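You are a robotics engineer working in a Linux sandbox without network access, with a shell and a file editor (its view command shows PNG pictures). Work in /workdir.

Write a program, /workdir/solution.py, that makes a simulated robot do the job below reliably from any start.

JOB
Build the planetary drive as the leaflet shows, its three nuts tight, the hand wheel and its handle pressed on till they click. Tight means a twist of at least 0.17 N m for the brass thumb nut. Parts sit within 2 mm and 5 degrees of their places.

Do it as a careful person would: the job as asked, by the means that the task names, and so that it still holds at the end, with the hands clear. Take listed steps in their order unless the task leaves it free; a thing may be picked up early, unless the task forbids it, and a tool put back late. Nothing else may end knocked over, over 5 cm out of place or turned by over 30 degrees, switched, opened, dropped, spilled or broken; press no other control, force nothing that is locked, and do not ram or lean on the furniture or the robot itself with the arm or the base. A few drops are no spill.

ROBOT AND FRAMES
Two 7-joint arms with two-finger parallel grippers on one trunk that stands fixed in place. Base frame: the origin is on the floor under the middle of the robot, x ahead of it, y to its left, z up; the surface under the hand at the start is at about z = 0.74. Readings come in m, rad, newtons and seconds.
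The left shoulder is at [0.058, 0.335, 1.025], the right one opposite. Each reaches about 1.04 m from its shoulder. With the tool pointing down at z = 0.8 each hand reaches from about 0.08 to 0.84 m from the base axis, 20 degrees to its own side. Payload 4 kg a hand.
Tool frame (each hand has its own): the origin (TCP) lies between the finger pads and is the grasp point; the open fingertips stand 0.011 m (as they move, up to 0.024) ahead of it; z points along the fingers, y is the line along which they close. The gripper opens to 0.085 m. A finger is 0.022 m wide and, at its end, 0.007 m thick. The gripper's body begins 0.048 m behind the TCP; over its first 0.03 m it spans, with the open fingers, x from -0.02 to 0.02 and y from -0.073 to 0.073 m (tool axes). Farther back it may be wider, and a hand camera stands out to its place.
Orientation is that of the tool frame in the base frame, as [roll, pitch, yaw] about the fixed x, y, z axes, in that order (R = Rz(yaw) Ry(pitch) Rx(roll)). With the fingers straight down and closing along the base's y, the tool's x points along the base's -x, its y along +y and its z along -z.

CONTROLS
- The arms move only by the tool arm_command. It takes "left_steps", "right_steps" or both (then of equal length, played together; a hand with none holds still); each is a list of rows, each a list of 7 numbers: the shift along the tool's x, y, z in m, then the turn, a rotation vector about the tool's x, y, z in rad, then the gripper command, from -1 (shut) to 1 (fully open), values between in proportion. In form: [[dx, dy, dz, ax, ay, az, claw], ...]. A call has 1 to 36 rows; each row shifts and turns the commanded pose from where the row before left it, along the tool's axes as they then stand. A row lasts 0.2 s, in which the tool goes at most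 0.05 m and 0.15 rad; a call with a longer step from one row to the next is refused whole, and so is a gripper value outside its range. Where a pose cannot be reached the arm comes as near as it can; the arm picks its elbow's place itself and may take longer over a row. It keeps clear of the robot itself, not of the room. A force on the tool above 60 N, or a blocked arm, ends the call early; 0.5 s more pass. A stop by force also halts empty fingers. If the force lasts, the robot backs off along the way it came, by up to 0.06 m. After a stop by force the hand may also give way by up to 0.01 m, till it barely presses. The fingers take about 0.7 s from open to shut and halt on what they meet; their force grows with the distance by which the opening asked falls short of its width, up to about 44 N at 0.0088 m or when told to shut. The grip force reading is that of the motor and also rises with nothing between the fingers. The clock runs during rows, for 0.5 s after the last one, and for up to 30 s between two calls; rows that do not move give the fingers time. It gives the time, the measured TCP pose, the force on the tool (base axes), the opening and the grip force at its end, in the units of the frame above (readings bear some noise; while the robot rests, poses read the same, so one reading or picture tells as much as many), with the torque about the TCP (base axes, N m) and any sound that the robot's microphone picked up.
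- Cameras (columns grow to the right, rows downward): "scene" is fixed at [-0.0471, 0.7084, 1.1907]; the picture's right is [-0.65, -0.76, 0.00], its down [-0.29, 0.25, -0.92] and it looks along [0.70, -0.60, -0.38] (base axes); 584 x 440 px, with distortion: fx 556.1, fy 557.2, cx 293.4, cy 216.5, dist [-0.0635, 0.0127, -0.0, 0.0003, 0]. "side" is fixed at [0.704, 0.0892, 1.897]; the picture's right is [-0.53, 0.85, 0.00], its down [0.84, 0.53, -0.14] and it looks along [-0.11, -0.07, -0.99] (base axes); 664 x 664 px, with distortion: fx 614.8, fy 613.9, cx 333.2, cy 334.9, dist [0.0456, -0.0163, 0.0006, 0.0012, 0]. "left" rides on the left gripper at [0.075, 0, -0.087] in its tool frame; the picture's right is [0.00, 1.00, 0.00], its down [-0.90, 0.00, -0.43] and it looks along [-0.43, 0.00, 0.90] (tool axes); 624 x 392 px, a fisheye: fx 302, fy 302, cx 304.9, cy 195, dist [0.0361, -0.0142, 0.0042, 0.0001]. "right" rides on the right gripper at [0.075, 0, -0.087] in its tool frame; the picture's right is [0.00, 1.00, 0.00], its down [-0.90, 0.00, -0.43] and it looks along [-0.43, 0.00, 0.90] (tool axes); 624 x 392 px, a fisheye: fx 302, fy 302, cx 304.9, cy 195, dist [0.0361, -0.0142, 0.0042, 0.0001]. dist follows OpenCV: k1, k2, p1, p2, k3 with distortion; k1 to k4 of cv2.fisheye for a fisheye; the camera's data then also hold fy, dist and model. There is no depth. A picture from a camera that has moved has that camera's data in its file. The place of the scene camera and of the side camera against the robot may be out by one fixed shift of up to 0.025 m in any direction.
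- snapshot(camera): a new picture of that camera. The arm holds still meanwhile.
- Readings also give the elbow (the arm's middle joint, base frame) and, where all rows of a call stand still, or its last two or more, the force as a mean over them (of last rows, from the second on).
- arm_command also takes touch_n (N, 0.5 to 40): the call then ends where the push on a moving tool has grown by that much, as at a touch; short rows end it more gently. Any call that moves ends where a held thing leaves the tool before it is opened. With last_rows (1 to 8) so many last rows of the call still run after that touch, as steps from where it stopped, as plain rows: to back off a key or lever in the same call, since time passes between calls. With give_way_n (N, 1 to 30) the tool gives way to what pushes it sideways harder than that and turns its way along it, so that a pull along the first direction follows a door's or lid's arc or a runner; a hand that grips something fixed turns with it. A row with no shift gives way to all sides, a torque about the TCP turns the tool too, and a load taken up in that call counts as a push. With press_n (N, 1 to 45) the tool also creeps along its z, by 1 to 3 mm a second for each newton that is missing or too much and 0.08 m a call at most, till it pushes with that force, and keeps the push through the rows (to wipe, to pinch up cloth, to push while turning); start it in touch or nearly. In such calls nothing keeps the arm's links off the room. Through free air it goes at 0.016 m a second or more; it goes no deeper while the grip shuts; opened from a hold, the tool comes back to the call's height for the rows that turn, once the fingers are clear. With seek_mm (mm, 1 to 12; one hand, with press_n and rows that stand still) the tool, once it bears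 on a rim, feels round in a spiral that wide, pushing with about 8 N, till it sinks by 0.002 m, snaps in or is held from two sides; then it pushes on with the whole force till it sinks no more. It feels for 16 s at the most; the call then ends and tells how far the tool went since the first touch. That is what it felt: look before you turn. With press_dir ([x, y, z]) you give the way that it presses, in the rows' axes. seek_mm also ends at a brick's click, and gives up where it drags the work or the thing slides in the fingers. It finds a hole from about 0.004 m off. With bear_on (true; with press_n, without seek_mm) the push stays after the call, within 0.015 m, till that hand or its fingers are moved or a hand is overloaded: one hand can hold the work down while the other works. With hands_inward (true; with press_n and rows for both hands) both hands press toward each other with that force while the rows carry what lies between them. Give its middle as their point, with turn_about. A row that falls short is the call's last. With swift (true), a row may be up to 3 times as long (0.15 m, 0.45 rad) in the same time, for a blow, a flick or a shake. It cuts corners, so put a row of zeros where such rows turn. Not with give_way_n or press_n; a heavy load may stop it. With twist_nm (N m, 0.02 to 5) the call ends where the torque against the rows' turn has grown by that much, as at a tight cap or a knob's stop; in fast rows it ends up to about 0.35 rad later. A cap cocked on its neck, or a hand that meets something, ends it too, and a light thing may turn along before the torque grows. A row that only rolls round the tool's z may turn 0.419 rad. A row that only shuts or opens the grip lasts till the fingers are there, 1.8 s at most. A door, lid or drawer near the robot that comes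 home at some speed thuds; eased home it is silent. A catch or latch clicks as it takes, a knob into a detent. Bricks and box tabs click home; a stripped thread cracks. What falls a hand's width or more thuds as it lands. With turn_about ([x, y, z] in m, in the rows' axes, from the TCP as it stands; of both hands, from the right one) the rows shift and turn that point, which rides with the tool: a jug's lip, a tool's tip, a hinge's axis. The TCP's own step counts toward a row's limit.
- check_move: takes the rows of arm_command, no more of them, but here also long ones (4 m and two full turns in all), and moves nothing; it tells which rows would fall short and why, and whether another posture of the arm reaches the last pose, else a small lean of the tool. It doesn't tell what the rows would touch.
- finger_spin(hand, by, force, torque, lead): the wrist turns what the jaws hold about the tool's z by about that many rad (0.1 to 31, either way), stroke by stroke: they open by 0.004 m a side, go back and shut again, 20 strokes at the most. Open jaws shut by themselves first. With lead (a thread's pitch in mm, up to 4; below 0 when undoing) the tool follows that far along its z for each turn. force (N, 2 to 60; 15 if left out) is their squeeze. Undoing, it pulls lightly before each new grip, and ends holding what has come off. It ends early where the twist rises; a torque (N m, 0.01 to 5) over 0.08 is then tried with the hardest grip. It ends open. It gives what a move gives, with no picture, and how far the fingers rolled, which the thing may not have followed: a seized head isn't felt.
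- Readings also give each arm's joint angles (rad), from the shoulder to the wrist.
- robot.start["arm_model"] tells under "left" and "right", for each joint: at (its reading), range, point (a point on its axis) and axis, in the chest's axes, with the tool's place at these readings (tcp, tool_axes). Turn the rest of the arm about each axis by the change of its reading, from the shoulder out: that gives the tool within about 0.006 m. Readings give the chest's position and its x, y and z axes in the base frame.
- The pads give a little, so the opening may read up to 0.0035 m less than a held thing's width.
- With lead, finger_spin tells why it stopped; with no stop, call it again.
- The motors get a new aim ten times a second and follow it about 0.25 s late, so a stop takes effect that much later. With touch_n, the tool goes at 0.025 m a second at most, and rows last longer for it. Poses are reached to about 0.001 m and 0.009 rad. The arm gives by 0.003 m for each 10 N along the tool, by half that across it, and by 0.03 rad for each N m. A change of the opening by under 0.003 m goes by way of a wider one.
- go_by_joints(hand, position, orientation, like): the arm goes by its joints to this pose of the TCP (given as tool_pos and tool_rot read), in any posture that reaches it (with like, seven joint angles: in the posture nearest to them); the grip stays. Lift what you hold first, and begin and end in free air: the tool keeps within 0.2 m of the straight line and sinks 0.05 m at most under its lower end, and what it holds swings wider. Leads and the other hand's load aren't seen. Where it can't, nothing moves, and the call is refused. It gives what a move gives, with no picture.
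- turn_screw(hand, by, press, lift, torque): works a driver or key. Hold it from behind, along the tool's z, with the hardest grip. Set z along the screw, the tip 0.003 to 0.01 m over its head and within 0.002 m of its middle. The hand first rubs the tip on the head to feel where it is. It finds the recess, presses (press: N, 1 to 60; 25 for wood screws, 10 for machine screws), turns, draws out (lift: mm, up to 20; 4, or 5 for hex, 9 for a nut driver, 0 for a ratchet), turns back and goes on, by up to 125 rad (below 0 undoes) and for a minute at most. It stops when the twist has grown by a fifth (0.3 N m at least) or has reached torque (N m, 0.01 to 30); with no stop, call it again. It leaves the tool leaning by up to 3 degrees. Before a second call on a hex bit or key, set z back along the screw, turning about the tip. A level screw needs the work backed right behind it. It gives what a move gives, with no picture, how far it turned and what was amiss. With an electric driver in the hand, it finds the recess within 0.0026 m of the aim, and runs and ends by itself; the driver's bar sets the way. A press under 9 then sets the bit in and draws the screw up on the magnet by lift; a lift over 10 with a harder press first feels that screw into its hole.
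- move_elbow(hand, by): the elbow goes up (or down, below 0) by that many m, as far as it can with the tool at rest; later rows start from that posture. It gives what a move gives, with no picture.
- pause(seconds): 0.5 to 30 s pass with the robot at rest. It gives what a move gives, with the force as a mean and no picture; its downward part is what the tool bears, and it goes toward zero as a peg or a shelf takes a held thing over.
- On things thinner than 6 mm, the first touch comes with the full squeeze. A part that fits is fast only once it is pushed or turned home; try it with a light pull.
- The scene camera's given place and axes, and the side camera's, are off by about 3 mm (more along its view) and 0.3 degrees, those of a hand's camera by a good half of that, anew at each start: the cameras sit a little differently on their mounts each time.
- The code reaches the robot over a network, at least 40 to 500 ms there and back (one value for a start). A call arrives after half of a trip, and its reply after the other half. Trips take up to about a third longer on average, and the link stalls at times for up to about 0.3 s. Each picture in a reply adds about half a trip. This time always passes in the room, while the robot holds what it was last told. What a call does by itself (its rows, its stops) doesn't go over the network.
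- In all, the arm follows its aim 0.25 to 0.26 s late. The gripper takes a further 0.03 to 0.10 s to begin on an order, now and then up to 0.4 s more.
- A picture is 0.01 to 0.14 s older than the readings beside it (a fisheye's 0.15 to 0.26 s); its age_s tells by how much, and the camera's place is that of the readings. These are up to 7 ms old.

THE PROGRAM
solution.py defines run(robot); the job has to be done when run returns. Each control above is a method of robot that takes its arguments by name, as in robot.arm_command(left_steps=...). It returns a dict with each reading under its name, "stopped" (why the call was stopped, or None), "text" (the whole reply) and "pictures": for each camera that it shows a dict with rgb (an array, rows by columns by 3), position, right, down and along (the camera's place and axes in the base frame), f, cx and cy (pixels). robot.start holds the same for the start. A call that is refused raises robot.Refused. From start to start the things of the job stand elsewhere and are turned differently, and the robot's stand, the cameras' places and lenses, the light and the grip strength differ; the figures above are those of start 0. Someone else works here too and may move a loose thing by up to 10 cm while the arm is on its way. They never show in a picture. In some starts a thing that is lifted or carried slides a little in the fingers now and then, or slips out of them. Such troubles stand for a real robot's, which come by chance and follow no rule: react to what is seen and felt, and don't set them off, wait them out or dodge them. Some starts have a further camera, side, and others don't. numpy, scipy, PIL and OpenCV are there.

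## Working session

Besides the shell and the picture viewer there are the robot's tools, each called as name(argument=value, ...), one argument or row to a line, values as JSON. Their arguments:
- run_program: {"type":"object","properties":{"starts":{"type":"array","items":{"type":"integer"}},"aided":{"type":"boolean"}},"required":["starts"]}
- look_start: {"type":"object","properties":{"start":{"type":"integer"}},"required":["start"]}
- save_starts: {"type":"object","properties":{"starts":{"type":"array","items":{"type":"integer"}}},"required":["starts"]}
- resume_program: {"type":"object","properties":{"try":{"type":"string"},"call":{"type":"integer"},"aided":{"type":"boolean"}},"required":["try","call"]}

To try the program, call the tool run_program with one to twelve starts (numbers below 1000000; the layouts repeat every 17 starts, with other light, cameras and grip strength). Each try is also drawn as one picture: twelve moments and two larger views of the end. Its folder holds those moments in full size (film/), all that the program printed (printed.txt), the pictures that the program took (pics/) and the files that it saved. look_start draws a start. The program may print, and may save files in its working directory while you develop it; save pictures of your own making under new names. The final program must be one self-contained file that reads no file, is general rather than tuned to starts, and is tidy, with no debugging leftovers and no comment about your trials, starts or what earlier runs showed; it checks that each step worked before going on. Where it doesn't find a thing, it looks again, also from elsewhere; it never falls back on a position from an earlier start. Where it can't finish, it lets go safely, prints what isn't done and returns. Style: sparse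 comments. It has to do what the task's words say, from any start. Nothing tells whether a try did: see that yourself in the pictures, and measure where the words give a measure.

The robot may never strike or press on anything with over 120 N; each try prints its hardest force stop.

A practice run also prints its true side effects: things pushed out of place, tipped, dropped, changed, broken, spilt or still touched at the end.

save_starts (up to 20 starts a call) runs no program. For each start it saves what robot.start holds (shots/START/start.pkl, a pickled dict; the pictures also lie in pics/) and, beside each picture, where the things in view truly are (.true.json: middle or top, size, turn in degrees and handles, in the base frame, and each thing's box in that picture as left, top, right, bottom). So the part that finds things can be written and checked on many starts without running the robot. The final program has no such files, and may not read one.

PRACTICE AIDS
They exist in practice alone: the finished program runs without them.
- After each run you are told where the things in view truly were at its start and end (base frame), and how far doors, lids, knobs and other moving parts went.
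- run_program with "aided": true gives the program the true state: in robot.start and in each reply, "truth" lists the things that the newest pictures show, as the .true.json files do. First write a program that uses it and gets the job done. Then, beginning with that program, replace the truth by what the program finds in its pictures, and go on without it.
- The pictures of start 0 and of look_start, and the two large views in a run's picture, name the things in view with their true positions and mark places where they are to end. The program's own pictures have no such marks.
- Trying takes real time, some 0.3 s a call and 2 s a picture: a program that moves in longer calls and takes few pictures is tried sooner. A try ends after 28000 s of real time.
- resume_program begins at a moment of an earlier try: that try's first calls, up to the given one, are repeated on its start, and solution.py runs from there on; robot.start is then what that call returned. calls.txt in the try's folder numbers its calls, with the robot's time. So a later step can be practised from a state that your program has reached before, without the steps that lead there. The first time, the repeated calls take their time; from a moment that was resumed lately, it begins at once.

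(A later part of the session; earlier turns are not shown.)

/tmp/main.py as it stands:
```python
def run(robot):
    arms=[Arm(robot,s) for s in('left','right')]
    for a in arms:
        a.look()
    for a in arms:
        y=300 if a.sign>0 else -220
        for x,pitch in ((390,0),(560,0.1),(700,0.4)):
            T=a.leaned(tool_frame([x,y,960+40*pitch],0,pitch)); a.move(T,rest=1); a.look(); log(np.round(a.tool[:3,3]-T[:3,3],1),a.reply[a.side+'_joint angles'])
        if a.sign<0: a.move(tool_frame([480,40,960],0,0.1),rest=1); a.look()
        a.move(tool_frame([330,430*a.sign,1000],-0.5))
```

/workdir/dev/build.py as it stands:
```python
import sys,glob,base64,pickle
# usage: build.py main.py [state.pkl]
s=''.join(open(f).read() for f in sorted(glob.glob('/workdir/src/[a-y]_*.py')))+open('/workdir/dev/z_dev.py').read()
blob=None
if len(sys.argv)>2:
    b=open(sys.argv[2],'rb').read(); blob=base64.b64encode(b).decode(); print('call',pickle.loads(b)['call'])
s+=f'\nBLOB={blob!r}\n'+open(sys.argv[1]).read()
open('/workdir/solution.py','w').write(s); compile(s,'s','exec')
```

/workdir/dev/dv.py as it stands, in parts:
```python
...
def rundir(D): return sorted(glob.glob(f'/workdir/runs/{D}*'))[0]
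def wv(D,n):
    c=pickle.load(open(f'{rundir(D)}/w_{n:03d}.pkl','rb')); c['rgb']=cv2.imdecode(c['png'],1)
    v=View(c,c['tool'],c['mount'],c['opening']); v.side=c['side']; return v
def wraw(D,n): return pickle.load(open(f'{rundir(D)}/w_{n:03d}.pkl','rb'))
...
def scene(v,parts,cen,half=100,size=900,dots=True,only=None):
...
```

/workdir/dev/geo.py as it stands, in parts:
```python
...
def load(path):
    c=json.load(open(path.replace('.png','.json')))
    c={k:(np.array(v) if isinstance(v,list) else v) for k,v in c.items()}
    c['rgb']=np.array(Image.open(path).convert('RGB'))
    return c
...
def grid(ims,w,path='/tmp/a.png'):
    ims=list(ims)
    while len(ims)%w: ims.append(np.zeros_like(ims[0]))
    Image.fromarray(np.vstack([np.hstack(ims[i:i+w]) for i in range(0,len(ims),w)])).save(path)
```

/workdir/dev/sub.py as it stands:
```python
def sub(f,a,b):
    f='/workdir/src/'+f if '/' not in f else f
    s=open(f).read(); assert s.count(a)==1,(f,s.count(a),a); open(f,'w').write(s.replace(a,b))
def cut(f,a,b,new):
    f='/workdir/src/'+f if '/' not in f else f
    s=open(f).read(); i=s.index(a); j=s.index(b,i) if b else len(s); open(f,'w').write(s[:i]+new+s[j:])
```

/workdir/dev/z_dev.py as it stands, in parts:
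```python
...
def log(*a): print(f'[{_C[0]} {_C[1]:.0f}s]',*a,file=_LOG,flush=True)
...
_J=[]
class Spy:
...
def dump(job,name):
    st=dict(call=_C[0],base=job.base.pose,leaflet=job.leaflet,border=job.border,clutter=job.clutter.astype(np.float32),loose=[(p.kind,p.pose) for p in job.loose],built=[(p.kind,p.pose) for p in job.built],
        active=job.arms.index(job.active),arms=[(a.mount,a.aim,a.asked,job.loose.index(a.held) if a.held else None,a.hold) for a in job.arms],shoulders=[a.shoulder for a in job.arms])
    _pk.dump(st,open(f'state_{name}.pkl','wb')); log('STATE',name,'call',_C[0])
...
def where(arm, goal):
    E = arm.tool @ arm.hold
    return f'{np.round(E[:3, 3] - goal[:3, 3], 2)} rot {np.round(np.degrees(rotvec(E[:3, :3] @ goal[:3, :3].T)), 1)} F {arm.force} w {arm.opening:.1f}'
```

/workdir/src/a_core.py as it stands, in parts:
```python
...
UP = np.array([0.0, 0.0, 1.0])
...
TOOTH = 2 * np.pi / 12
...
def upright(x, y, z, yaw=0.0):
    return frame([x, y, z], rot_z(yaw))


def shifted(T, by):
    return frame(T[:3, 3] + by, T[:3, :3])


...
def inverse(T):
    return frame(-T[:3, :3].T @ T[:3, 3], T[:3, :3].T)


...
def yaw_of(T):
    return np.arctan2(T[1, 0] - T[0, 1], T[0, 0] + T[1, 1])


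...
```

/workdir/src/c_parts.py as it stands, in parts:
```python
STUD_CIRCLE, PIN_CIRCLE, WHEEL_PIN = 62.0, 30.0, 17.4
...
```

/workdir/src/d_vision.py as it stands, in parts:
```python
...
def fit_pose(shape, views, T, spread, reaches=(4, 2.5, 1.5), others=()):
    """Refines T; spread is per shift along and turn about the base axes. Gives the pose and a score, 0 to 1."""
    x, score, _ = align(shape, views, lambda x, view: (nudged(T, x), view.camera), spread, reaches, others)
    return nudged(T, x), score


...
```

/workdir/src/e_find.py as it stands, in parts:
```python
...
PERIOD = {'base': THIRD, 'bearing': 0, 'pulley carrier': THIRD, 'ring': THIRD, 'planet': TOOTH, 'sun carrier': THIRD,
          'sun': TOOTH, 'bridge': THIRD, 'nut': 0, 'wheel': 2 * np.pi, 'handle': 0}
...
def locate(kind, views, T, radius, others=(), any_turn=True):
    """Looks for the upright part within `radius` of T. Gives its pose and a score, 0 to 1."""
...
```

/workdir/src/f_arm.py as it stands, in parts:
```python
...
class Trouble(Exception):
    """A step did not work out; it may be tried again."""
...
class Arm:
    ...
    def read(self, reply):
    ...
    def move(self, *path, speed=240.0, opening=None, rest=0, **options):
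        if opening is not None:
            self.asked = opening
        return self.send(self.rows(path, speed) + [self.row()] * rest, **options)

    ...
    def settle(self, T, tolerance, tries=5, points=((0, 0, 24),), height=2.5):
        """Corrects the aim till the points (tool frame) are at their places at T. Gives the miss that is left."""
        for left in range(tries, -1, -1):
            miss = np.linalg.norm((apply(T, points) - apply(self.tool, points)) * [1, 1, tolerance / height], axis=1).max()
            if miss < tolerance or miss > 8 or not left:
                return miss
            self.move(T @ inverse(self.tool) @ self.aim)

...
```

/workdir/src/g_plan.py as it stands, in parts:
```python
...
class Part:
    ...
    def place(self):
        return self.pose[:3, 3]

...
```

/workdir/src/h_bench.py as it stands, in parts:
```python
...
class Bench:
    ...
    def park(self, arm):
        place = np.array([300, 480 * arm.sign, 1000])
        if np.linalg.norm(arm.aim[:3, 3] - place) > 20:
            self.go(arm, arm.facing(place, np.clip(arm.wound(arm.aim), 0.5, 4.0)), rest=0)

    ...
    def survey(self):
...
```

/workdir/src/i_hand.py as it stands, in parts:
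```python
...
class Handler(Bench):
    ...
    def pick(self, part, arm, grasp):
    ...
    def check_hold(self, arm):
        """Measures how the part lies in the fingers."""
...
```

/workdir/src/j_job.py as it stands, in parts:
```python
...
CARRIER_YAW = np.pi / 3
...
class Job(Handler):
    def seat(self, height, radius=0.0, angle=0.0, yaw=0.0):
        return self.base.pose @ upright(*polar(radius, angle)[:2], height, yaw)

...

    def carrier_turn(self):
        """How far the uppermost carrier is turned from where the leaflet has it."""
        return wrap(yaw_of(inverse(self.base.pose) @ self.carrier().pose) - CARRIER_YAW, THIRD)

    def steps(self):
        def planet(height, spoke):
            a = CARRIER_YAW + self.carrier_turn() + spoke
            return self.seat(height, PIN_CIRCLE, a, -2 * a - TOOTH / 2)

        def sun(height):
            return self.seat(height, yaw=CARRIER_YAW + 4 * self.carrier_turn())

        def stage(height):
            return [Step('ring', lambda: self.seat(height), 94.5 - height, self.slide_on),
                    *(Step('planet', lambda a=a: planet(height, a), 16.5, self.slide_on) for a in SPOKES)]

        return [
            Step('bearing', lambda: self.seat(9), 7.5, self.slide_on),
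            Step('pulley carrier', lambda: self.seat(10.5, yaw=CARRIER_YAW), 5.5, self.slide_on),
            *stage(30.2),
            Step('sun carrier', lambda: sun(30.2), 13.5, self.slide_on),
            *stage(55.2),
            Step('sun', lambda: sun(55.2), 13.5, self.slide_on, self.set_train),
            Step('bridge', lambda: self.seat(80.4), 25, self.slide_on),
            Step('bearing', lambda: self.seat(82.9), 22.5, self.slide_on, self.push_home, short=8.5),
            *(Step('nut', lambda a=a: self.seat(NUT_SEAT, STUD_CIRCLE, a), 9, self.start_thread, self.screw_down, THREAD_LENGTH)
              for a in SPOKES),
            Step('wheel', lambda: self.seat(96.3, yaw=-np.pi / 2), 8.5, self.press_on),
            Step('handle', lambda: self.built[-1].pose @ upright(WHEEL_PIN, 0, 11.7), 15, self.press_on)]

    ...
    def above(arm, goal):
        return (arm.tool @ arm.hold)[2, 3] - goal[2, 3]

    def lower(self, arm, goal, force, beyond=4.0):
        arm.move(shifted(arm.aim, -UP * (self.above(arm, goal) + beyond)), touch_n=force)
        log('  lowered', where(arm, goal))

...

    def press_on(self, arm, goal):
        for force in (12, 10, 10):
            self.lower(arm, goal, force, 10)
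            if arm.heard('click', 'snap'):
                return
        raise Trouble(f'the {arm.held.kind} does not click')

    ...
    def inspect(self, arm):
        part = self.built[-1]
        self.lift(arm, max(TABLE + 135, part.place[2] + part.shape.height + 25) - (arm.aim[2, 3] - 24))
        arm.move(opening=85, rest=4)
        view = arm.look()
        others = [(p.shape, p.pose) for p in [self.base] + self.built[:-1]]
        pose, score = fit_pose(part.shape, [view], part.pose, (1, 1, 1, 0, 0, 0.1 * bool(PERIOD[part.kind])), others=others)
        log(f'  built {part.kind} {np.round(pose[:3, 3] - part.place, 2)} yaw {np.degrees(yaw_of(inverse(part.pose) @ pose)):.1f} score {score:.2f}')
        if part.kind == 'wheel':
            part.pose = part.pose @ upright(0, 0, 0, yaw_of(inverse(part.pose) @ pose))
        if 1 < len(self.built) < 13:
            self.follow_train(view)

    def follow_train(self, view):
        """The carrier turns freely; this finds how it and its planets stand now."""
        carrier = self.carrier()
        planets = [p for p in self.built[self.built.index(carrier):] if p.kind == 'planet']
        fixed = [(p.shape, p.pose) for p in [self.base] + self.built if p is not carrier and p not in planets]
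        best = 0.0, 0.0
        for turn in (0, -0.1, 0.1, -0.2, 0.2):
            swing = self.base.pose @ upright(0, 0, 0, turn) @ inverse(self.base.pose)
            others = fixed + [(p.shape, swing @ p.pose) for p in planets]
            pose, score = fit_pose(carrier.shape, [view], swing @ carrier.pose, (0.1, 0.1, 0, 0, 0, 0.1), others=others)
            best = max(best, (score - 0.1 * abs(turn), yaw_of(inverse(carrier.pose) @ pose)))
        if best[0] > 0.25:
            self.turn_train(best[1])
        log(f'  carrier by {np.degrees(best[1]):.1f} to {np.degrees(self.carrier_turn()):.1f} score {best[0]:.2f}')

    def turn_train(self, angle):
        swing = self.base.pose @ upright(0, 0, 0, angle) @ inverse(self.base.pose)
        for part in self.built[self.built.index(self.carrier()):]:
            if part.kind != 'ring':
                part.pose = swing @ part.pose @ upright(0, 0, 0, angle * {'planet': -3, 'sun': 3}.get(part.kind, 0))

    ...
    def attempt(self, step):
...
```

View /tmp/a.png

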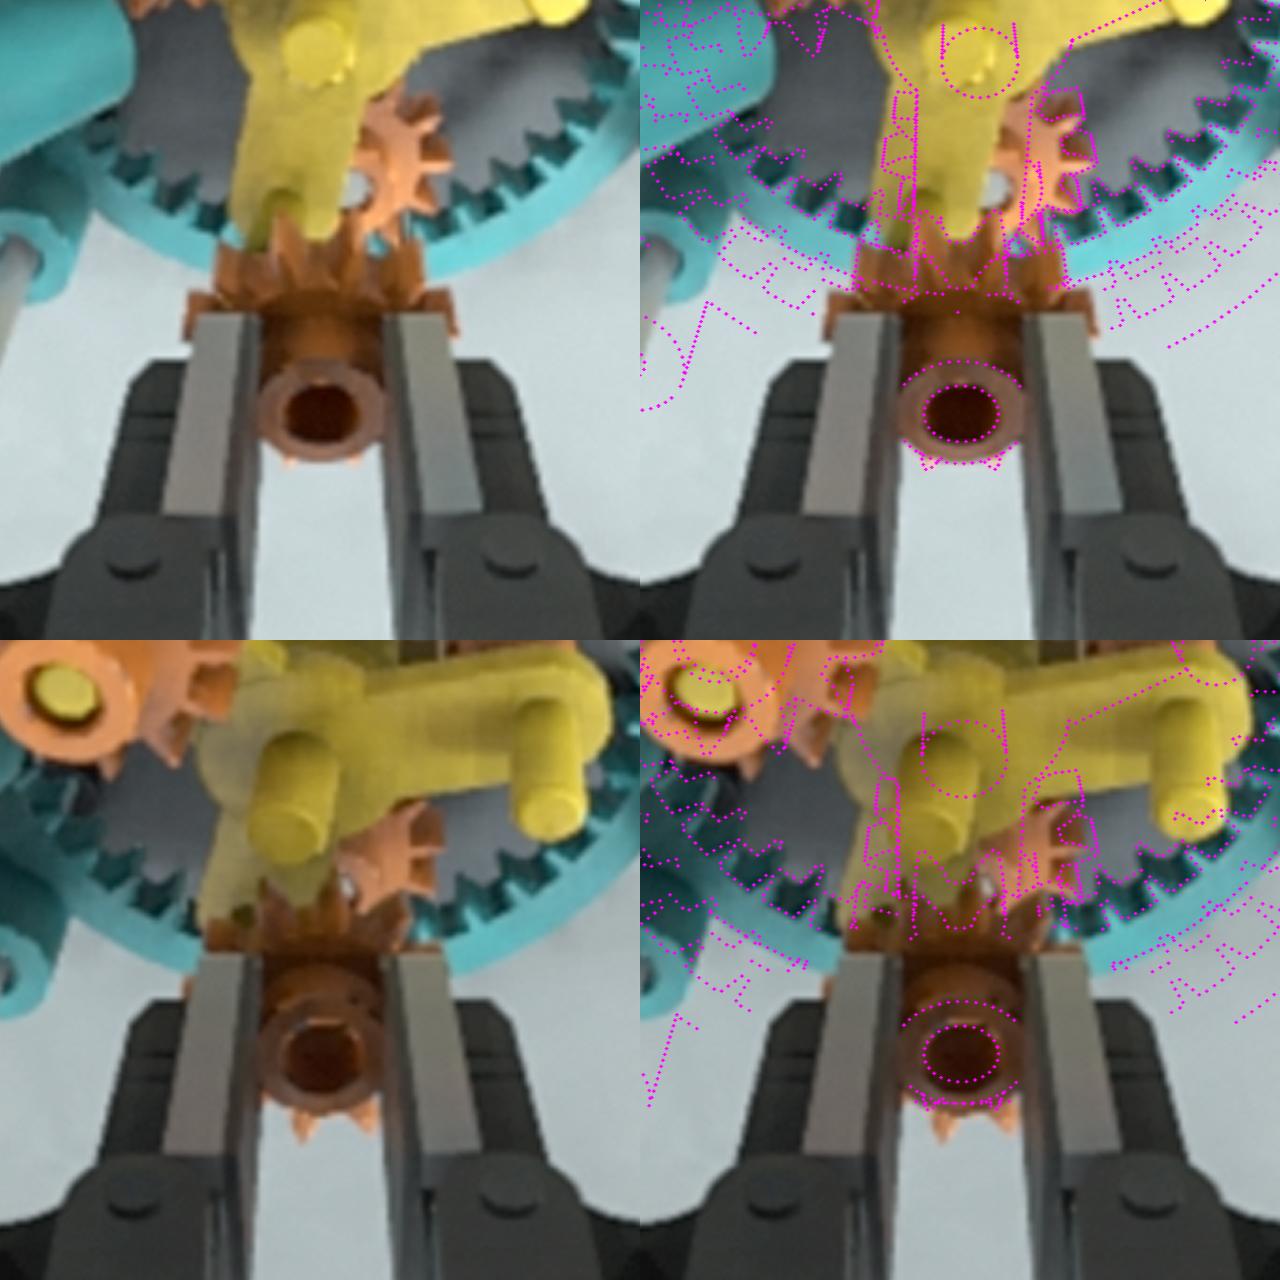

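```bash
cd /workdir
cat > /tmp/e.py <<'E'
import sys; sys.path.insert(0,'/workdir/dev')
from sub import *
sub('j_job.py','''        def sun(height):
            return self.seat(height, yaw=CARRIER_YAW + 4 * self.carrier_turn())
''','''        def sun(height):
            nominal = CARRIER_YAW + 4 * self.carrier_turn()
            planets = [inverse(self.base.pose) @ p.pose for p in self.planets()]
            wanted = np.array([2 * np.arctan2(T[1, 3], T[0, 3]) - yaw_of(T) + TOOTH / 2 for T in planets])
            return self.seat(height, yaw=nominal + np.angle(np.exp(12j * (wanted - nominal)).sum()) / 12)
''')
sub('j_job.py','''    def carrier_turn(self):''','''    def planets(self):
        return [p for p in self.built[self.built.index(self.carrier()):] if p.kind == 'planet']

    def carrier_turn(self):''')
cut('j_job.py','    def follow_train(self','    def turn_train','''    def around(self, *without):
        return [(p.shape, p.pose) for p in [self.base] + self.built if p not in without]

    def follow_train(self, view):
        """The carrier turns freely; this finds how it and its planets stand now."""
        carrier, planets = self.carrier(), self.planets()
        best = 0.0, 0.0
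        for turn in (0, -0.1, 0.1, -0.2, 0.2):
            swing = self.base.pose @ upright(0, 0, 0, turn) @ inverse(self.base.pose)
            others = self.around(carrier, *planets) + [(p.shape, swing @ p.pose) for p in planets]
            pose, score = fit_pose(carrier.shape, [view], swing @ carrier.pose, (1, 1, 0, 0, 0, 0.1), others=others)
            best = max(best, (score - 0.1 * abs(turn), yaw_of(inverse(carrier.pose) @ pose)))
        if best[0] > 0.25:
            self.turn_train(best[1])
        log(f'  carrier by {np.degrees(best[1]):.1f} to {np.degrees(self.carrier_turn()):.1f} score {best[0]:.2f}')
        if len(planets) == 3:
            found = [locate('planet', [view], p.pose, 2.5, self.around(p)) for p in planets]
            arms = np.array([T[:2, 3] @ [1, 1j] for T, _ in found]), np.array([p.place[:2] @ [1, 1j] for p in planets])
            log('  planets', np.round([s for _, s in found], 2))
            if min(score for _, score in found) > 0.3:
                self.turn_train(np.angle(np.vdot(arms[1] - arms[1].mean(), arms[0])))
                for planet, (T, _) in zip(planets, found):
                    planet.pose = upright(*planet.place, yaw_of(T))
            log(f'  carrier to {np.degrees(self.carrier_turn()):.1f}')

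''')
sub('j_job.py','''        others = [(p.shape, p.pose) for p in [self.base] + self.built[:-1]]
        pose, score = fit_pose(part.shape, [view], part.pose, (1, 1, 1, 0, 0, 0.1 * bool(PERIOD[part.kind])), others=others)''','''        pose, score = fit_pose(part.shape, [view], part.pose, (1, 1, 1, 0, 0, 0.1 * bool(PERIOD[part.kind])), others=self.around(part))''')
sub('j_job.py','''    def press_on(self''','''    def mesh(self, arm, goal):
        """Lowers a gear without pushing, as the carriers tip easily. Where its teeth land on others, it is turned a little."""
        inward = (self.base.place - goal[:3, 3]) * [1, 1, 0] / PIN_CIRCLE
        for turn in (0, 0.15, -0.15, 0.27, 0.07, -0.07, None):
            self.lower(arm, goal, 4, -0.3)
            if self.above(arm, goal) < 2.5:
                return
            if turn is not None:
                T = shifted(goal @ upright(0, 0, 0, turn), inward + UP * (self.above(arm, goal) + 2)) @ inverse(arm.hold)
                arm.move(T, speed=100)
                arm.settle(T, 0.6, 2)
        raise Trouble(f'the {arm.held.kind} does not mesh')

    def press_on(self''')
sub('j_job.py',"16.5, self.slide_on)","16.5, self.mesh)")
sub('j_job.py',"lambda: sun(30.2), 13.5, self.slide_on)","lambda: sun(30.2), 13.5, self.mesh)")
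sub('j_job.py',"lambda: sun(55.2), 13.5, self.slide_on,","lambda: sun(55.2), 13.5, self.mesh,")
E
python /tmp/e.py
cat > dev/main2.py <<'E'
def run(robot):
    robot=Spy(robot)
    job=Job(robot); _J.append(job)
    def scan(arm,goal):
        g=inverse(arm.hold); inward=(job.base.place-goal[:3,3])*[1,1,0]/30
        def at(h,deg,r): return shifted(goal,h*UP+r*inward)@upright(0,0,0,np.radians(deg))@g
        arm.move(shifted(arm.aim,-UP*(job.above(arm,goal)-12)),touch_n=4); log('on pin',where(arm,goal))
        for r in ((0,1.2,-0.8) if arm.held.kind=='planet' else (0,)):
            out=[]
            for deg in (0,4,-4,8,-8,12,-12):
                arm.move(at(12,deg,r),speed=100); arm.settle(at(12,deg,r),0.5,2)
                arm.move(shifted(arm.aim,-UP*(job.above(arm,goal)-4)),touch_n=3)
                E=arm.tool@arm.hold; d=E[:3,3]-goal[:3,3]
                out.append(f'{deg}:{d[2]:.0f}({d@inward:.1f},{d@np.cross(inward,UP):.1f})')
                arm.move(shifted(arm.aim,UP*(12-job.above(arm,goal))),speed=100)
            log('SCAN r',r,' '.join(out),'w',arm.opening)
        arm.move(at(12,15,0),speed=100); arm.settle(at(12,15,0),0.5,2)
        job.check_hold(arm)
        job.mesh(arm,goal)
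    try:
        job.survey()
        for i,step in enumerate(job.steps()[:12]):
            log('=====',i,step.kind)
            if i in (3,5,6,9,11): step.put=scan
            job.attempt(step); dump(job,f'{i+1:02d}')
        job.park(job.active); print('done')
    except Exception:
        log(_tb.format_exc()); print(_tb.format_exc()[-300:])
E
python dev/build.py dev/main2.py
```

```text
(no output)
```

run_program(
  starts=[43],
)

```text
start 43: the program ran to its end; ended at 685 s after 479 calls; force stops 0; side effects: none; picture: runs/024_start43/film.png
truly, at the start (base frame, m): ball bearing middle [0.769, -0.14, 0.744], turned -74.0 degrees; ball bearing middle [0.603, -0.252, 0.744], turned -77.0 degrees; pulley carrier middle [0.502, 0.489, 0.758], turned -51.0 degrees; sun carrier middle [0.638, -0.062, 0.761], turned -41.0 degrees; ring gear middle [0.419, 0.228, 0.752], turned 32.0 degrees; planet gear middle [0.478, 0.08, 0.749], turned -120.0 degrees; planet gear middle [0.673, -0.382, 0.749], turned -69.0 degrees; planet gear middle [0.573, -0.157, 0.749], turned -18.0 degrees; ring gear middle [0.691, 0.295, 0.752], turned 105.0 degrees; planet gear middle [0.751, -0.079, 0.749], turned 53.0 degrees; planet gear middle [0.76, -0.015, 0.749], turned 103.0 degrees; planet gear middle [0.721, -0.204, 0.749], turned -152.0 degrees; sun gear middle [0.516, -0.015, 0.765], turned -86.0 degrees; bearing bridge middle [0.755, 0.492, 0.746], turned -68.0 degrees; brass thumb nut middle [0.663, -0.167, 0.747], turned 4.0 degrees; brass thumb nut middle [0.422, 0.065, 0.747], turned -10.0 degrees
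truly, at the end (base frame, m): ball bearing middle [0.769, -0.14, 0.744], turned -74.0 degrees; ball bearing middle [0.615, 0.09, 0.753], turned -62.0 degrees; pulley carrier middle [0.607, 0.09, 0.769], turned -91.0 degrees; sun carrier middle [0.638, -0.062, 0.761], turned -41.0 degrees; ring gear middle [0.611, 0.098, 0.783], turned 30.0 degrees; planet gear middle [0.475, 0.14, 0.749], turned -150.0 degrees; planet gear middle [0.673, -0.382, 0.749], turned -69.0 degrees; planet gear middle [0.375, 0.14, 0.749], turned -29.0 degrees; ring gear middle [0.691, 0.295, 0.752], turned 105.0 degrees; planet gear middle [0.751, -0.079, 0.749], turned 53.0 degrees; planet gear middle [0.76, -0.015, 0.749], turned 103.0 degrees; planet gear middle [0.721, -0.204, 0.749], turned -152.0 degrees; sun gear middle [0.516, -0.015, 0.765], turned -86.0 degrees; bearing bridge middle [0.755, 0.492, 0.746], turned -68.0 degrees; brass thumb nut middle [0.663, -0.167, 0.747], turned 4.0 degrees; brass thumb nut middle [0.422, 0.065, 0.747], turned -10.0 degrees
Traceback (most recent call last):
  File "solution.py", line 1561, in run
    job.attempt(step); dump(job,f'{i+1:02d}')
    ~~~~~~~~~~~^^^^^^
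  File "solution.py", line 1478, in attempt
    raise Trouble(f'the {step.kind} could not be fitted')
<run_path>.Trouble: the planet could not be fitted
```

```bash
cd /workdir && grep -v "touch'\|look \|hold moved\|hold free\|STATE\|direct\|seen\|pick " runs/024_start43/log.txt | sed -n '/===== 3/,$p' | cut -c1-170
```

```text
[100 192s] ===== 3 planet
[106 202s]   gripped 15.2 err [ 0.2 -0.1  0.6] F [-0.5  0.   0.2]
[109 206s]   hold fixed [0.36 0.27 0.05] [-0.2  0.   1.1] score 0.46
[110 208s]   over seat: yaw 3.41 lean 9 miss 0.45 [ 0.39  0.21 19.63] rot [ 0.1  0.2 -0. ] F [0.1 0.5 0.1] w 15.2
[111 209s] on pin [ 0.61 -0.16 12.14] rot [ 0.   0.2 -0.1] F [-0.3  0.2 -0.1] w 15.2
[139 244s] SCAN r 0 0:4(1.0,-0.1) 4:3(-0.4,0.2) -4:10(0.6,-0.7) 8:8(-0.3,0.3) -8:10(-0.1,-0.2) 12:9(0.4,0.2) -12:5(1.1,-1.3) w 14.6
[171 284s] SCAN r 1.2 0:3(1.2,0.6) 4:3(0.9,-0.7) -4:9(1.1,0.3) 8:4(0.3,-0.3) -8:10(1.2,-0.8) 12:3(1.5,-0.3) -12:5(1.5,-1.1) w 14.6
[198 317s] SCAN r -0.8 0:9(-0.5,0.3) 4:5(-0.3,-0.1) -4:9(-0.3,0.4) 8:9(-0.5,-0.4) -8:9(-0.5,-0.6) 12:9(-1.1,0.2) -12:9(-1.0,-0.1) w 14.6
[202 321s]   hold fixed [-0.09  0.05 -0.01] [-0.2  0.   1.5] score 0.34
[203 323s]   lowered [0.57 0.15 8.65] rot [0.1 0.  8.4] F [ 0.6  1.1 -0.1] w 14.6
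[205 326s]   lowered [-1.01 -1.2   5.25] rot [-0.4 -0.2  0.2] F [-0.3  0.3  0.3] w 14.6
[209 331s]   lowered [-0.58 -1.92  3.92] rot [-0.4  0.3  9. ] F [ 2.2 -1.3  1.2] w 14.6
[213 336s]   lowered [-1.56 -1.38  4.62] rot [-0.1  0.4 -8.7] F [-1.9 -0.9 -0.7] w 14.6
[217 341s]   lowered [ 0.84 -1.23  7.96] rot [ 0.1 -0.1 15.4] F [ 1.1 -0.1 -0.5] w 14.6
[219 344s]   lowered [ 0.47 -0.66  6.33] rot [-0.2  0.1  4.3] F [-0.3  1.   1.9] w 14.6
[223 349s]   lowered [-0.7  -0.59  6.33] rot [-0.2  0.1 -3.8] F [0.1 0.2 0.4] w 14.6
[223 349s] TROUBLE the planet does not mesh
[224 350s] set down at [475. 140. 740.]
[226 356s]   down [0.5 0.2 0.5] stopped in row 1 (left hand): the force on the tool changed by as much as was asked; the commanded pose now lies on the row's line, as far
[234 369s]   gripped 15.3 err [ 0.6 -0.2  0.2] F [ 0.3 -0.1  0.4]
[237 374s]   hold fixed [0.07 0.55 0.01] [-0.  0.  0.] score 0.48
[238 376s]   over seat: yaw 3.40 lean 9 miss 0.39 [ 0.03  0.39 19.37] rot [ 0.2 -0.3  0.1] F [-1.5 -1.  -0.8] w 15.3
[239 377s] on pin [-0.07 -0.61 12.27] rot [ 0.2 -0.3  0.1] F [ 0.   0.4 -0.1] w 15.3
[264 408s] SCAN r 0 0:4(-0.1,-0.2) 4:4(0.4,0.1) -4:5(0.3,-0.2) 8:4(1.3,-1.5) -8:7(0.3,-0.2) 12:9(-0.7,-0.6) -12:9(0.3,-0.7) w 15.299999999999999
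[293 444s] SCAN r 1.2 0:6(0.5,-0.4) 4:6(0.7,-1.1) -4:6(0.4,0.6) 8:9(1.0,-0.2) -8:8(0.5,-0.5) 12:9(0.9,0.5) -12:9(0.8,-0.6) w 15.100000000000001
[328 486s] SCAN r -0.8 0:8(-0.5,0.1) 4:8(-1.1,-0.3) -4:8(-0.3,0.3) 8:8(0.1,-0.0) -8:9(-0.6,-0.3) 12:8(-1.0,0.2) -12:9(-1.1,-0.5) w 14.6
[332 490s]   hold fixed [-0.68 -0.08 -0.11] [-0.3  0.   1.9] score 0.28
[333 492s]   lowered [-0.43  0.58  7.76] rot [ 0.  -0.2 21.3] F [ 0.  -0.1  0.3] w 14.6
[335 496s]   lowered [-0.17 -0.64  7.33] rot [ 0.2  0.4 -0.1] F [-0.2 -1.   0.9] w 14.6
[337 498s]   lowered [ 0.53 -0.98  7.26] rot [-0.3 -0.2  8.5] F [-0.9 -0.4  1.4] w 14.6
[340 502s]   lowered [ 0.76 -1.21  8.86] rot [-0.1 -0.2 -8.4] F [ 0.5 -0.8  0.8] w 14.6
[343 506s]   lowered [ 0.26 -0.93  8.05] rot [-0.1  0.  15.6] F [-0.1  0.5  0. ] w 14.6
[345 509s]   lowered [ 0.33 -0.36  7.25] rot [-0.   0.1  4. ] F [ 0.  -0.7  1. ] w 14.6
[349 514s]   lowered [ 0.24 -0.92  7.46] rot [-0.5 -0.2 -3.9] F [-1.1 -0.3  0.3] w 14.6
[349 514s] TROUBLE the planet does not mesh
[350 516s] set down at [375. 140. 740.]
[352 521s]   down [0.3 0.3 0.9] stopped in row 1 (left hand): the force on the tool changed by as much as was asked; the commanded pose now lies on the row's line, as far
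[360 533s]   gripped 15.3 err [-0.7 -0.4  0.5] F [ 0.2 -0.3  0.3]
[363 538s]   hold fixed [0.09 0.25 0.01] [-0.1  0.   0.5] score 0.47
[365 540s]   over seat: yaw 3.40 lean 9 miss 0.34 [ 0.28 -0.18 19.27] rot [ 0.2 -0.2 -0. ] F [-0.2  0.  -0.2] w 15.3
[366 542s] on pin [ 0.38  0.12 11.77] rot [ 0.2 -0.2 -0. ] F [ 0.3 -0.2 -0.5] w 15.3
[390 571s] SCAN r 0 0:3(-0.3,0.5) 4:3(-0.1,0.1) -4:5(-0.0,0.4) 8:9(-0.7,-0.0) -8:10(0.9,-0.3) 12:4(0.4,-0.8) -12:9(-0.3,-0.3) w 14.7
[419 606s] SCAN r 1.2 0:3(1.2,1.0) 4:4(0.8,0.2) -4:9(0.9,0.0) 8:5(1.4,-0.3) -8:10(1.2,-0.5) 12:9(1.1,0.7) -12:9(1.0,-0.4) w 14.7
[448 643s] SCAN r -0.8 0:5(0.3,0.8) 4:9(-1.2,-0.3) -4:9(-0.6,-0.6) 8:5(-0.2,-0.3) -8:9(-0.8,-0.7) 12:8(-0.5,-0.3) -12:9(-1.2,-0.2) w 14.7
[452 647s]   hold fixed [-0.07 -0.1  -0.01] [-0.2  0.   1.4] score 0.30
[453 649s]   lowered [-0.76 -0.23  8.23] rot [0.1 0.4 8. ] F [-0.1 -0.5  0.9] w 14.7
[457 654s]   lowered [ 0.61 -0.51  6.93] rot [ 0.1  0.3 -0.2] F [-0.3  0.1  1.4] w 14.7
[461 659s]   lowered [ 0.59 -0.52  7.78] rot [ 0.2 -0.4  8.8] F [0.2 0.2 0.9] w 14.7
[465 664s]   lowered [-1.26 -0.52  7.13] rot [-0.6  0.1 -8.5] F [-0.5  0.2  0.1] w 14.7
[469 669s]   lowered [-0.06 -1.27  8.27] rot [ 0.4 -0.  15.5] F [-0.4 -0.5  1. ] w 14.7
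[472 673s]   lowered [ 0.18 -0.87  7.06] rot [-0.2 -0.2  4. ] F [-0.5 -0.7  1.4] w 14.7
[474 676s]   lowered [-0.46 -1.12  6.93] rot [-0.   0.2 -3.8] F [ 0.3 -0.3  1.1] w 14.7
[474 676s] TROUBLE the planet does not mesh
[475 677s] set down at [475. 140. 740.]
[477 682s]   down [-0.1  0.7  2.3] stopped in row 1 (left hand): the force on the tool changed by as much as was asked; the commanded pose now lies on the row's line, as 
[479 685s] Traceback (most recent call last):
  File "solution.py", line 1561, in run
    job.attempt(step); dump(job,f'{i+1:02d}')
    ~~~~~~~~~~~^^^^^^
  File "solution.py", line 1478, in attempt
    raise Trouble(f'the {step.kind} could not be fitted')
<run_path>.Trouble: the planet could not be fitted
```

```bash
cd /workdir && grep "look \|hold " runs/024_start43/log.txt | sed -n '/^\[10[5-9]/,$p' | cut -c1-130 | head -24; cat > /tmp/t.py <<'E'
exec(open('/workdir/dev/dv.py').read())
import re
D='024'
L=open(rundir(D)+'/log.txt').read()
ns=[int(n) for n in re.findall(r'\(look (\d+).*\n.*hold fixed',L)][-6:-2]
print(ns)
ims=[]
for n in ns:
    v=wv(D,n); c=wraw(D,n); T=v.tool@c['hold']
    ims.append(scene(v,[('planet',T)],T[:3,3]+[0,0,5],75,560))
grid(ims,2)
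E
python /tmp/t.py
```

```text
[109 206s]    (look 32 left) [ 0.5  0.8  0.1  1.3 -0.   0.9 -0.6]
[109 206s]   hold fixed [0.36 0.27 0.05] [-0.2  0.   1.1] score 0.46
[109 206s]   hold moved [0.36 0.33 0.06] [-0.2  0.   1.1] score 0.45
[109 206s]   hold free [0.38 0.27 0.27] [-0.1  0.7  0.9] score 0.46
[202 321s]    (look 33 left) [ 0.6  0.9  0.2  1.3 -0.1  0.9 -0.9]
[202 321s]   hold fixed [-0.09  0.05 -0.01] [-0.2  0.   1.5] score 0.34
[202 321s]   hold moved [ 0.12 -0.35  0.02] [-1.   0.   6.7] score 0.40
[202 321s]   hold free [ 2.03 -0.33 -1.02] [-0.5  4.1  4.3] score 0.48
[230 362s]    (look 34 left) [ 0.9  1.1  0.2  0.8 -0.   1.2 -1. ]
[237 374s]    (look 35 left) [ 0.5  0.8  0.2  1.4 -0.   0.8 -0.6]
[237 374s]   hold fixed [0.07 0.55 0.01] [-0.  0.  0.] score 0.48
[237 374s]   hold moved [0.09 0.58 0.01] [ 0. -0. -0.] score 0.47
[237 374s]   hold free [ 0.56  0.55 -0.23] [ 0.   1.3 -0.1] score 0.49
[332 490s]    (look 36 left) [ 0.6  0.9  0.3  1.3 -0.1  0.9 -0.9]
[332 490s]   hold fixed [-0.68 -0.08 -0.11] [-0.3  0.   1.9] score 0.28
[332 490s]   hold moved [-0.17 -0.47 -0.03] [ 1.  -0.  -6.2] score 0.34
[332 490s]   hold free [ 1.85 -0.55 -1.15] [ 1.   3.8 -7.7] score 0.41
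[356 527s]    (look 37 left) [ 0.6  0.6  0.1  2.   0.   0.4 -0.5]
[363 538s]    (look 38 left) [ 0.5  0.8  0.2  1.4 -0.   0.8 -0.6]
[363 538s]   hold fixed [0.09 0.25 0.01] [-0.1  0.   0.5] score 0.47
[363 538s]   hold moved [0.08 0.31 0.01] [-0.1  0.   0.5] score 0.47
[363 538s]   hold free [0.09 0.3  0.26] [-0.1  0.8  0.6] score 0.48
[452 647s]    (look 39 left) [ 0.6  0.9  0.3  1.3 -0.1  0.9 -0.9]
[452 647s]   hold fixed [-0.07 -0.1  -0.01] [-0.2  0.   1.4] score 0.30
[32, 33, 35, 36]
```

View /tmp/a.png

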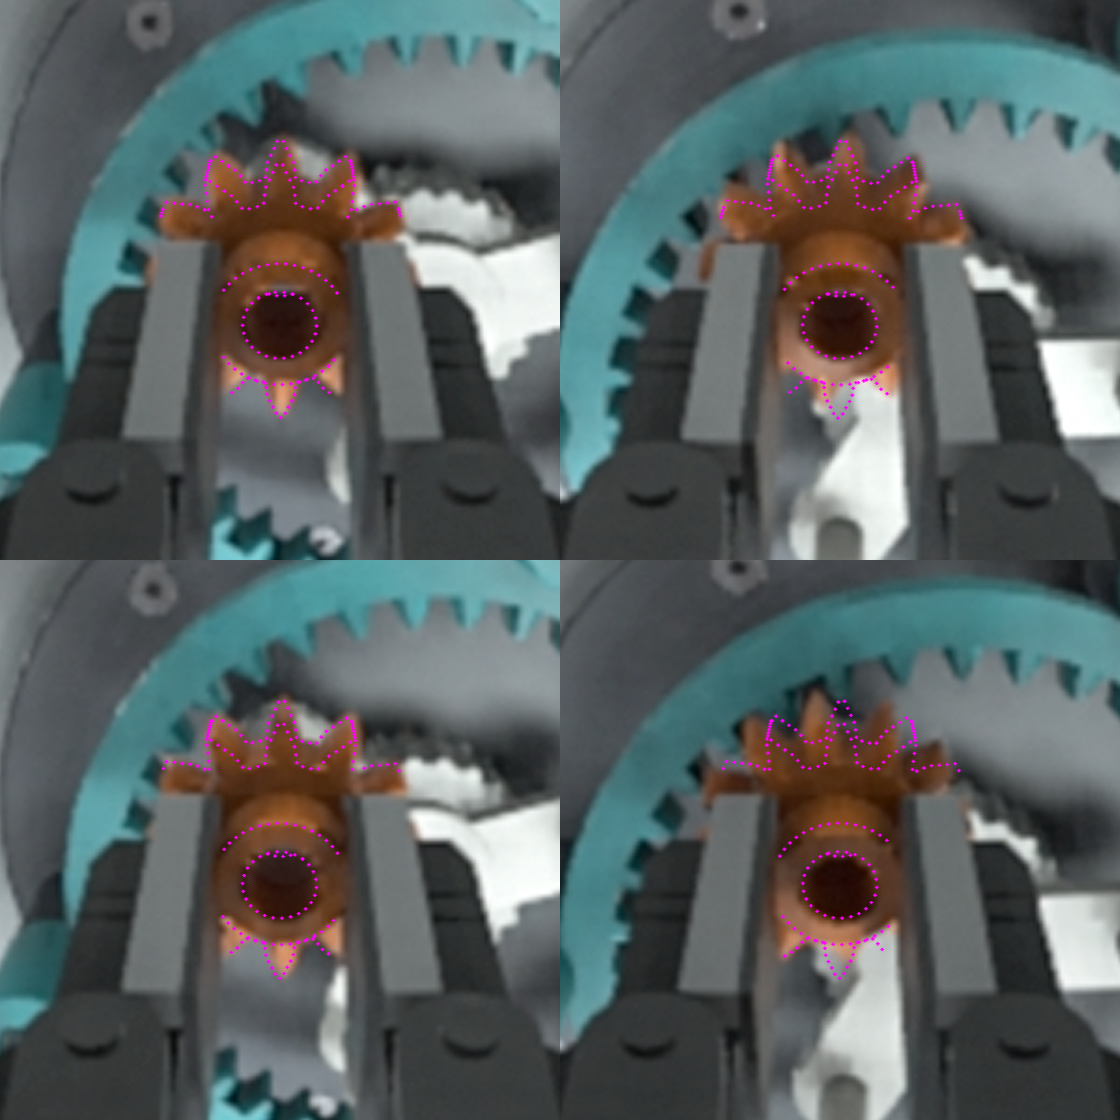

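```bash
cd /workdir && ls shots | head -3; ls shots/0 shots/0/pics 2>/dev/null| head; cat > /tmp/t.py <<'E'
exec(open('/workdir/dev/dv.py').read())
import re,json,os
rows=[]
for d in sorted(glob.glob('/workdir/runs/021_*'))+['/workdir/runs/024_start43']:
    n0=int(d.split('start')[-1])%17
    fs=[f for s in glob.glob('/workdir/shots/*') if int(os.path.basename(s))%17==n0 for f in glob.glob(s+'/**/*.true.json',recursive=True)]
    things={}
    for f in fs:
        j=json.load(open(f)); j=j if isinstance(j,list) else j.get('things',j)
        for t in j:
            if 'planet' in str(t.get('name','')): things[tuple(t['centre'] if 'centre' in t else t['middle'])]=t
    L=open(d+'/log.txt').read()
    for m in re.finditer(r'pick planet (\w+) \[ *(\S+) +(\S+) +740\.\] yaw (\S+) lean (\d+).*?gripped (\S+).*?hold fixed \[.*?\] \[ *\S+ +\S+ +(\S+?) *\]',L,re.S):
        x,y,yaw,lean,w,dy=map(float,m.groups()[1:])
        c=min(things,key=lambda c:np.hypot(c[0]*1000-x,c[1]*1000-y))
        if np.hypot(c[0]*1000-x,c[1]*1000-y)<4:
            t=things[c]; a=t.get('yaw',t.get('yaw_deg',t.get('turn')))
            rows.append(((np.degrees(yaw)-a)%180,w,lean,dy))
for r in sorted(rows): print('%.0f m30 %.0f m45 %.0f w %.1f lean %.0f dy %.1f'%(r[0],r[0]%30,r[0]%45,*r[1:]))
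E
python /tmp/t.py
```

```text
0
1
10
shots/0:
pics
start.pkl

shots/0/pics:
000_left.json
000_left.png
000_left.true.json
000_right.json
000_right.png
15 m30 15 m45 15 w 14.9 lean 12 dy 0.6
15 m30 15 m45 15 w 15.2 lean 6 dy 0.8
29 m30 29 m45 29 w 15.4 lean 9 dy 0.7
31 m30 1 m45 31 w 15.3 lean 9 dy 0.0
45 m30 15 m45 0 w 16.0 lean 9 dy -0.3
45 m30 15 m45 0 w 16.0 lean 6 dy -6.2
45 m30 15 m45 0 w 15.9 lean 9 dy -0.1
45 m30 15 m45 0 w 15.9 lean 6 dy 0.3
59 m30 29 m45 14 w 15.2 lean 9 dy 0.4
60 m30 30 m45 15 w 15.3 lean 9 dy -0.2
61 m30 1 m45 16 w 15.2 lean 12 dy 0.7
89 m30 29 m45 44 w 16.0 lean 18 dy -0.8
90 m30 30 m45 45 w 15.8 lean 9 dy 0.3
90 m30 0 m45 0 w 16.0 lean 9 dy 0.7
104 m30 14 m45 14 w 15.6 lean 6 dy 0.2
104 m30 14 m45 14 w 15.3 lean 24 dy 0.4
105 m30 15 m45 15 w 15.7 lean 9 dy -0.1
105 m30 15 m45 15 w 15.5 lean 9 dy 0.5
106 m30 16 m45 16 w 15.2 lean 9 dy 4.5
121 m30 1 m45 31 w 15.6 lean 9 dy 0.0
135 m30 15 m45 45 w 16.0 lean 6 dy -0.1
150 m30 30 m45 15 w 15.1 lean 9 dy 1.4
150 m30 0 m45 15 w 15.5 lean 18 dy -2.2
150 m30 0 m45 15 w 15.1 lean 6 dy 0.7
150 m30 0 m45 15 w 15.2 lean 9 dy 1.1
152 m30 2 m45 17 w 15.4 lean 36 dy 1.1
164 m30 14 m45 29 w 15.4 lean 6 dy -0.2
165 m30 15 m45 30 w 14.9 lean 9 dy 0.6
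166 m30 16 m45 31 w 15.3 lean 6 dy -0.1
166 m30 16 m45 31 w 15.8 lean 9 dy 0.5
```

```bash
cd /workdir
grep -v "look \|hold fixed\|hold moved\|hold free" runs/021_start42/log.txt | tail -32 | cut -c1-260; tail -5 runs/021_start42/calls.txt | cut -c1-300
```

```text
  File "solution.py", line 955, in travel
    self.park(other)
    ~~~~~~~~~^^^^^^^
  File "solution.py", line 976, in park
    self.go(arm, arm.facing(place, np.clip(arm.wound(arm.aim), 0.5, 4.0)), rest=0)
    ~~~~~~~^^^^^^^^^^^^^^^^^^^^^^^^^^^^^^^^^^^^^^^^^^^^^^^^^^^^^^^^^^^^^^^^^^^^^^^
  File "solution.py", line 970, in go
    raise Trouble(f'the {arm.side} hand fell short')
<run_path>.Trouble: the left hand fell short

During handling of the above exception, another exception occurred:

Traceback (most recent call last):
  File "solution.py", line 1517, in run
    job.attempt(step); dump(job,f'{i+1:02d}')
    ~~~~~~~~~~~^^^^^^
  File "solution.py", line 1448, in attempt
    self.recover(step.kind)
    ~~~~~~~~~~~~^^^^^^^^^^^
  File "solution.py", line 1436, in recover
    views = [self.look_from(arm, centre + [0, 0, 170], wound) for wound in (0.1, 1.8, 3.5)]
             ~~~~~~~~~~~~~~^^^^^^^^^^^^^^^^^^^^^^^^^^^^^^^^^^
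  File "solution.py", line 979, in look_from
    self.travel(arm, arm.facing(place, wound, pitch), opening=85)
    ~~~~~~~~~~~^^^^^^^^^^^^^^^^^^^^^^^^^^^^^^^^^^^^^^^^^^^^^^^^^^
  File "solution.py", line 957, in travel
    self.go(arm, T, opening, rest)
    ~~~~~~~^^^^^^^^^^^^^^^^^^^^^^^
  File "solution.py", line 970, in go
    raise Trouble(f'the {arm.side} hand fell short')
<run_path>.Trouble: the left hand fell short

145 271.4 s arm_command
146 273.4 s arm_command
147 273.4 s snapshot
148 277.1 s arm_command
149 282.3 s arm_command
```

```bash
cd /workdir && grep -v "hold fixed\|hold moved\|hold free" runs/021_start42/log.txt | grep -B22 -m1 "Traceback" | cut -c1-230
```

```text
[126 220s] direct [10.6, 9.6, 5.3, inf, inf]
[126 220s] pick planet left [500. 143. 740.] yaw 2.36 lean 6
[128 222s]    (look 32 left) [ 0.3  0.8 -0.1  1.6  0.2  0.9  0.2]
[128 222s]   seen [-1.1  2.4  0. ] score 0.60 colour 1.00
[133 227s]   gripped 15.3 err [ 0.3 -1.4 -0. ] F [0.9 0.2 0.9]
[136 230s]    (look 33 left) [ 0.3  1.  -0.1  1.   0.1  1.3  0.3]
[140 233s]   over seat: yaw 2.45 lean 6 miss 0.46 [ 0.43 -0.03 20.38] rot [0.1 0.1 0.2] F [ 0.5 -0.3  0.5] w 15.3
[141 235s]    ! arm_command ['stopped in row 1 (left hand): touch']
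[141 235s]   lowered [-0.6  -0.5   9.68] rot [0.2 0.1 0.2] F [-0.9 -0.2  2.7] w 15.3
[142 252s]    ! arm_command ['the left tool went since the first touch: [0.0008, 0.0008, -0.0043]']
[142 252s]   sought [ 0.03 -0.45  5.39] rot [-0.   0.3  0.7] F [-3.8 -1.9  8.4] w 15.3
[143 269s]    ! arm_command ['the left tool went since the first touch: [0.0006, -0.0026, -0.0045]']
[143 269s]   sought [ 1.07 -2.29  0.82] rot [ 1.1 -0.2 -1.5] F [-2.   0.1 10.6] w 15.3
[147 273s]    (look 34 left) [ 0.3  0.9 -0.1  0.9  0.1  1.4  0.3]
[147 273s]   built planet [-0.53  0.   -0.58] yaw -2.1 score 0.38
[147 273s]   carrier by 0.6 to 1.2 score 0.21
[147 273s] STATE 05 call 147
[147 273s] ===== 5 planet
[147 273s] direct [10.1, 10.1, inf, inf]
[147 273s] relay [4.7, 3.3, 4.8, 9.8]
[147 273s] pick planet right [ 764. -145.  740.] yaw -4.17 lean 6
[148 277s] TROUBLE the left hand fell short
[149 282s] Traceback (most recent call last):
```

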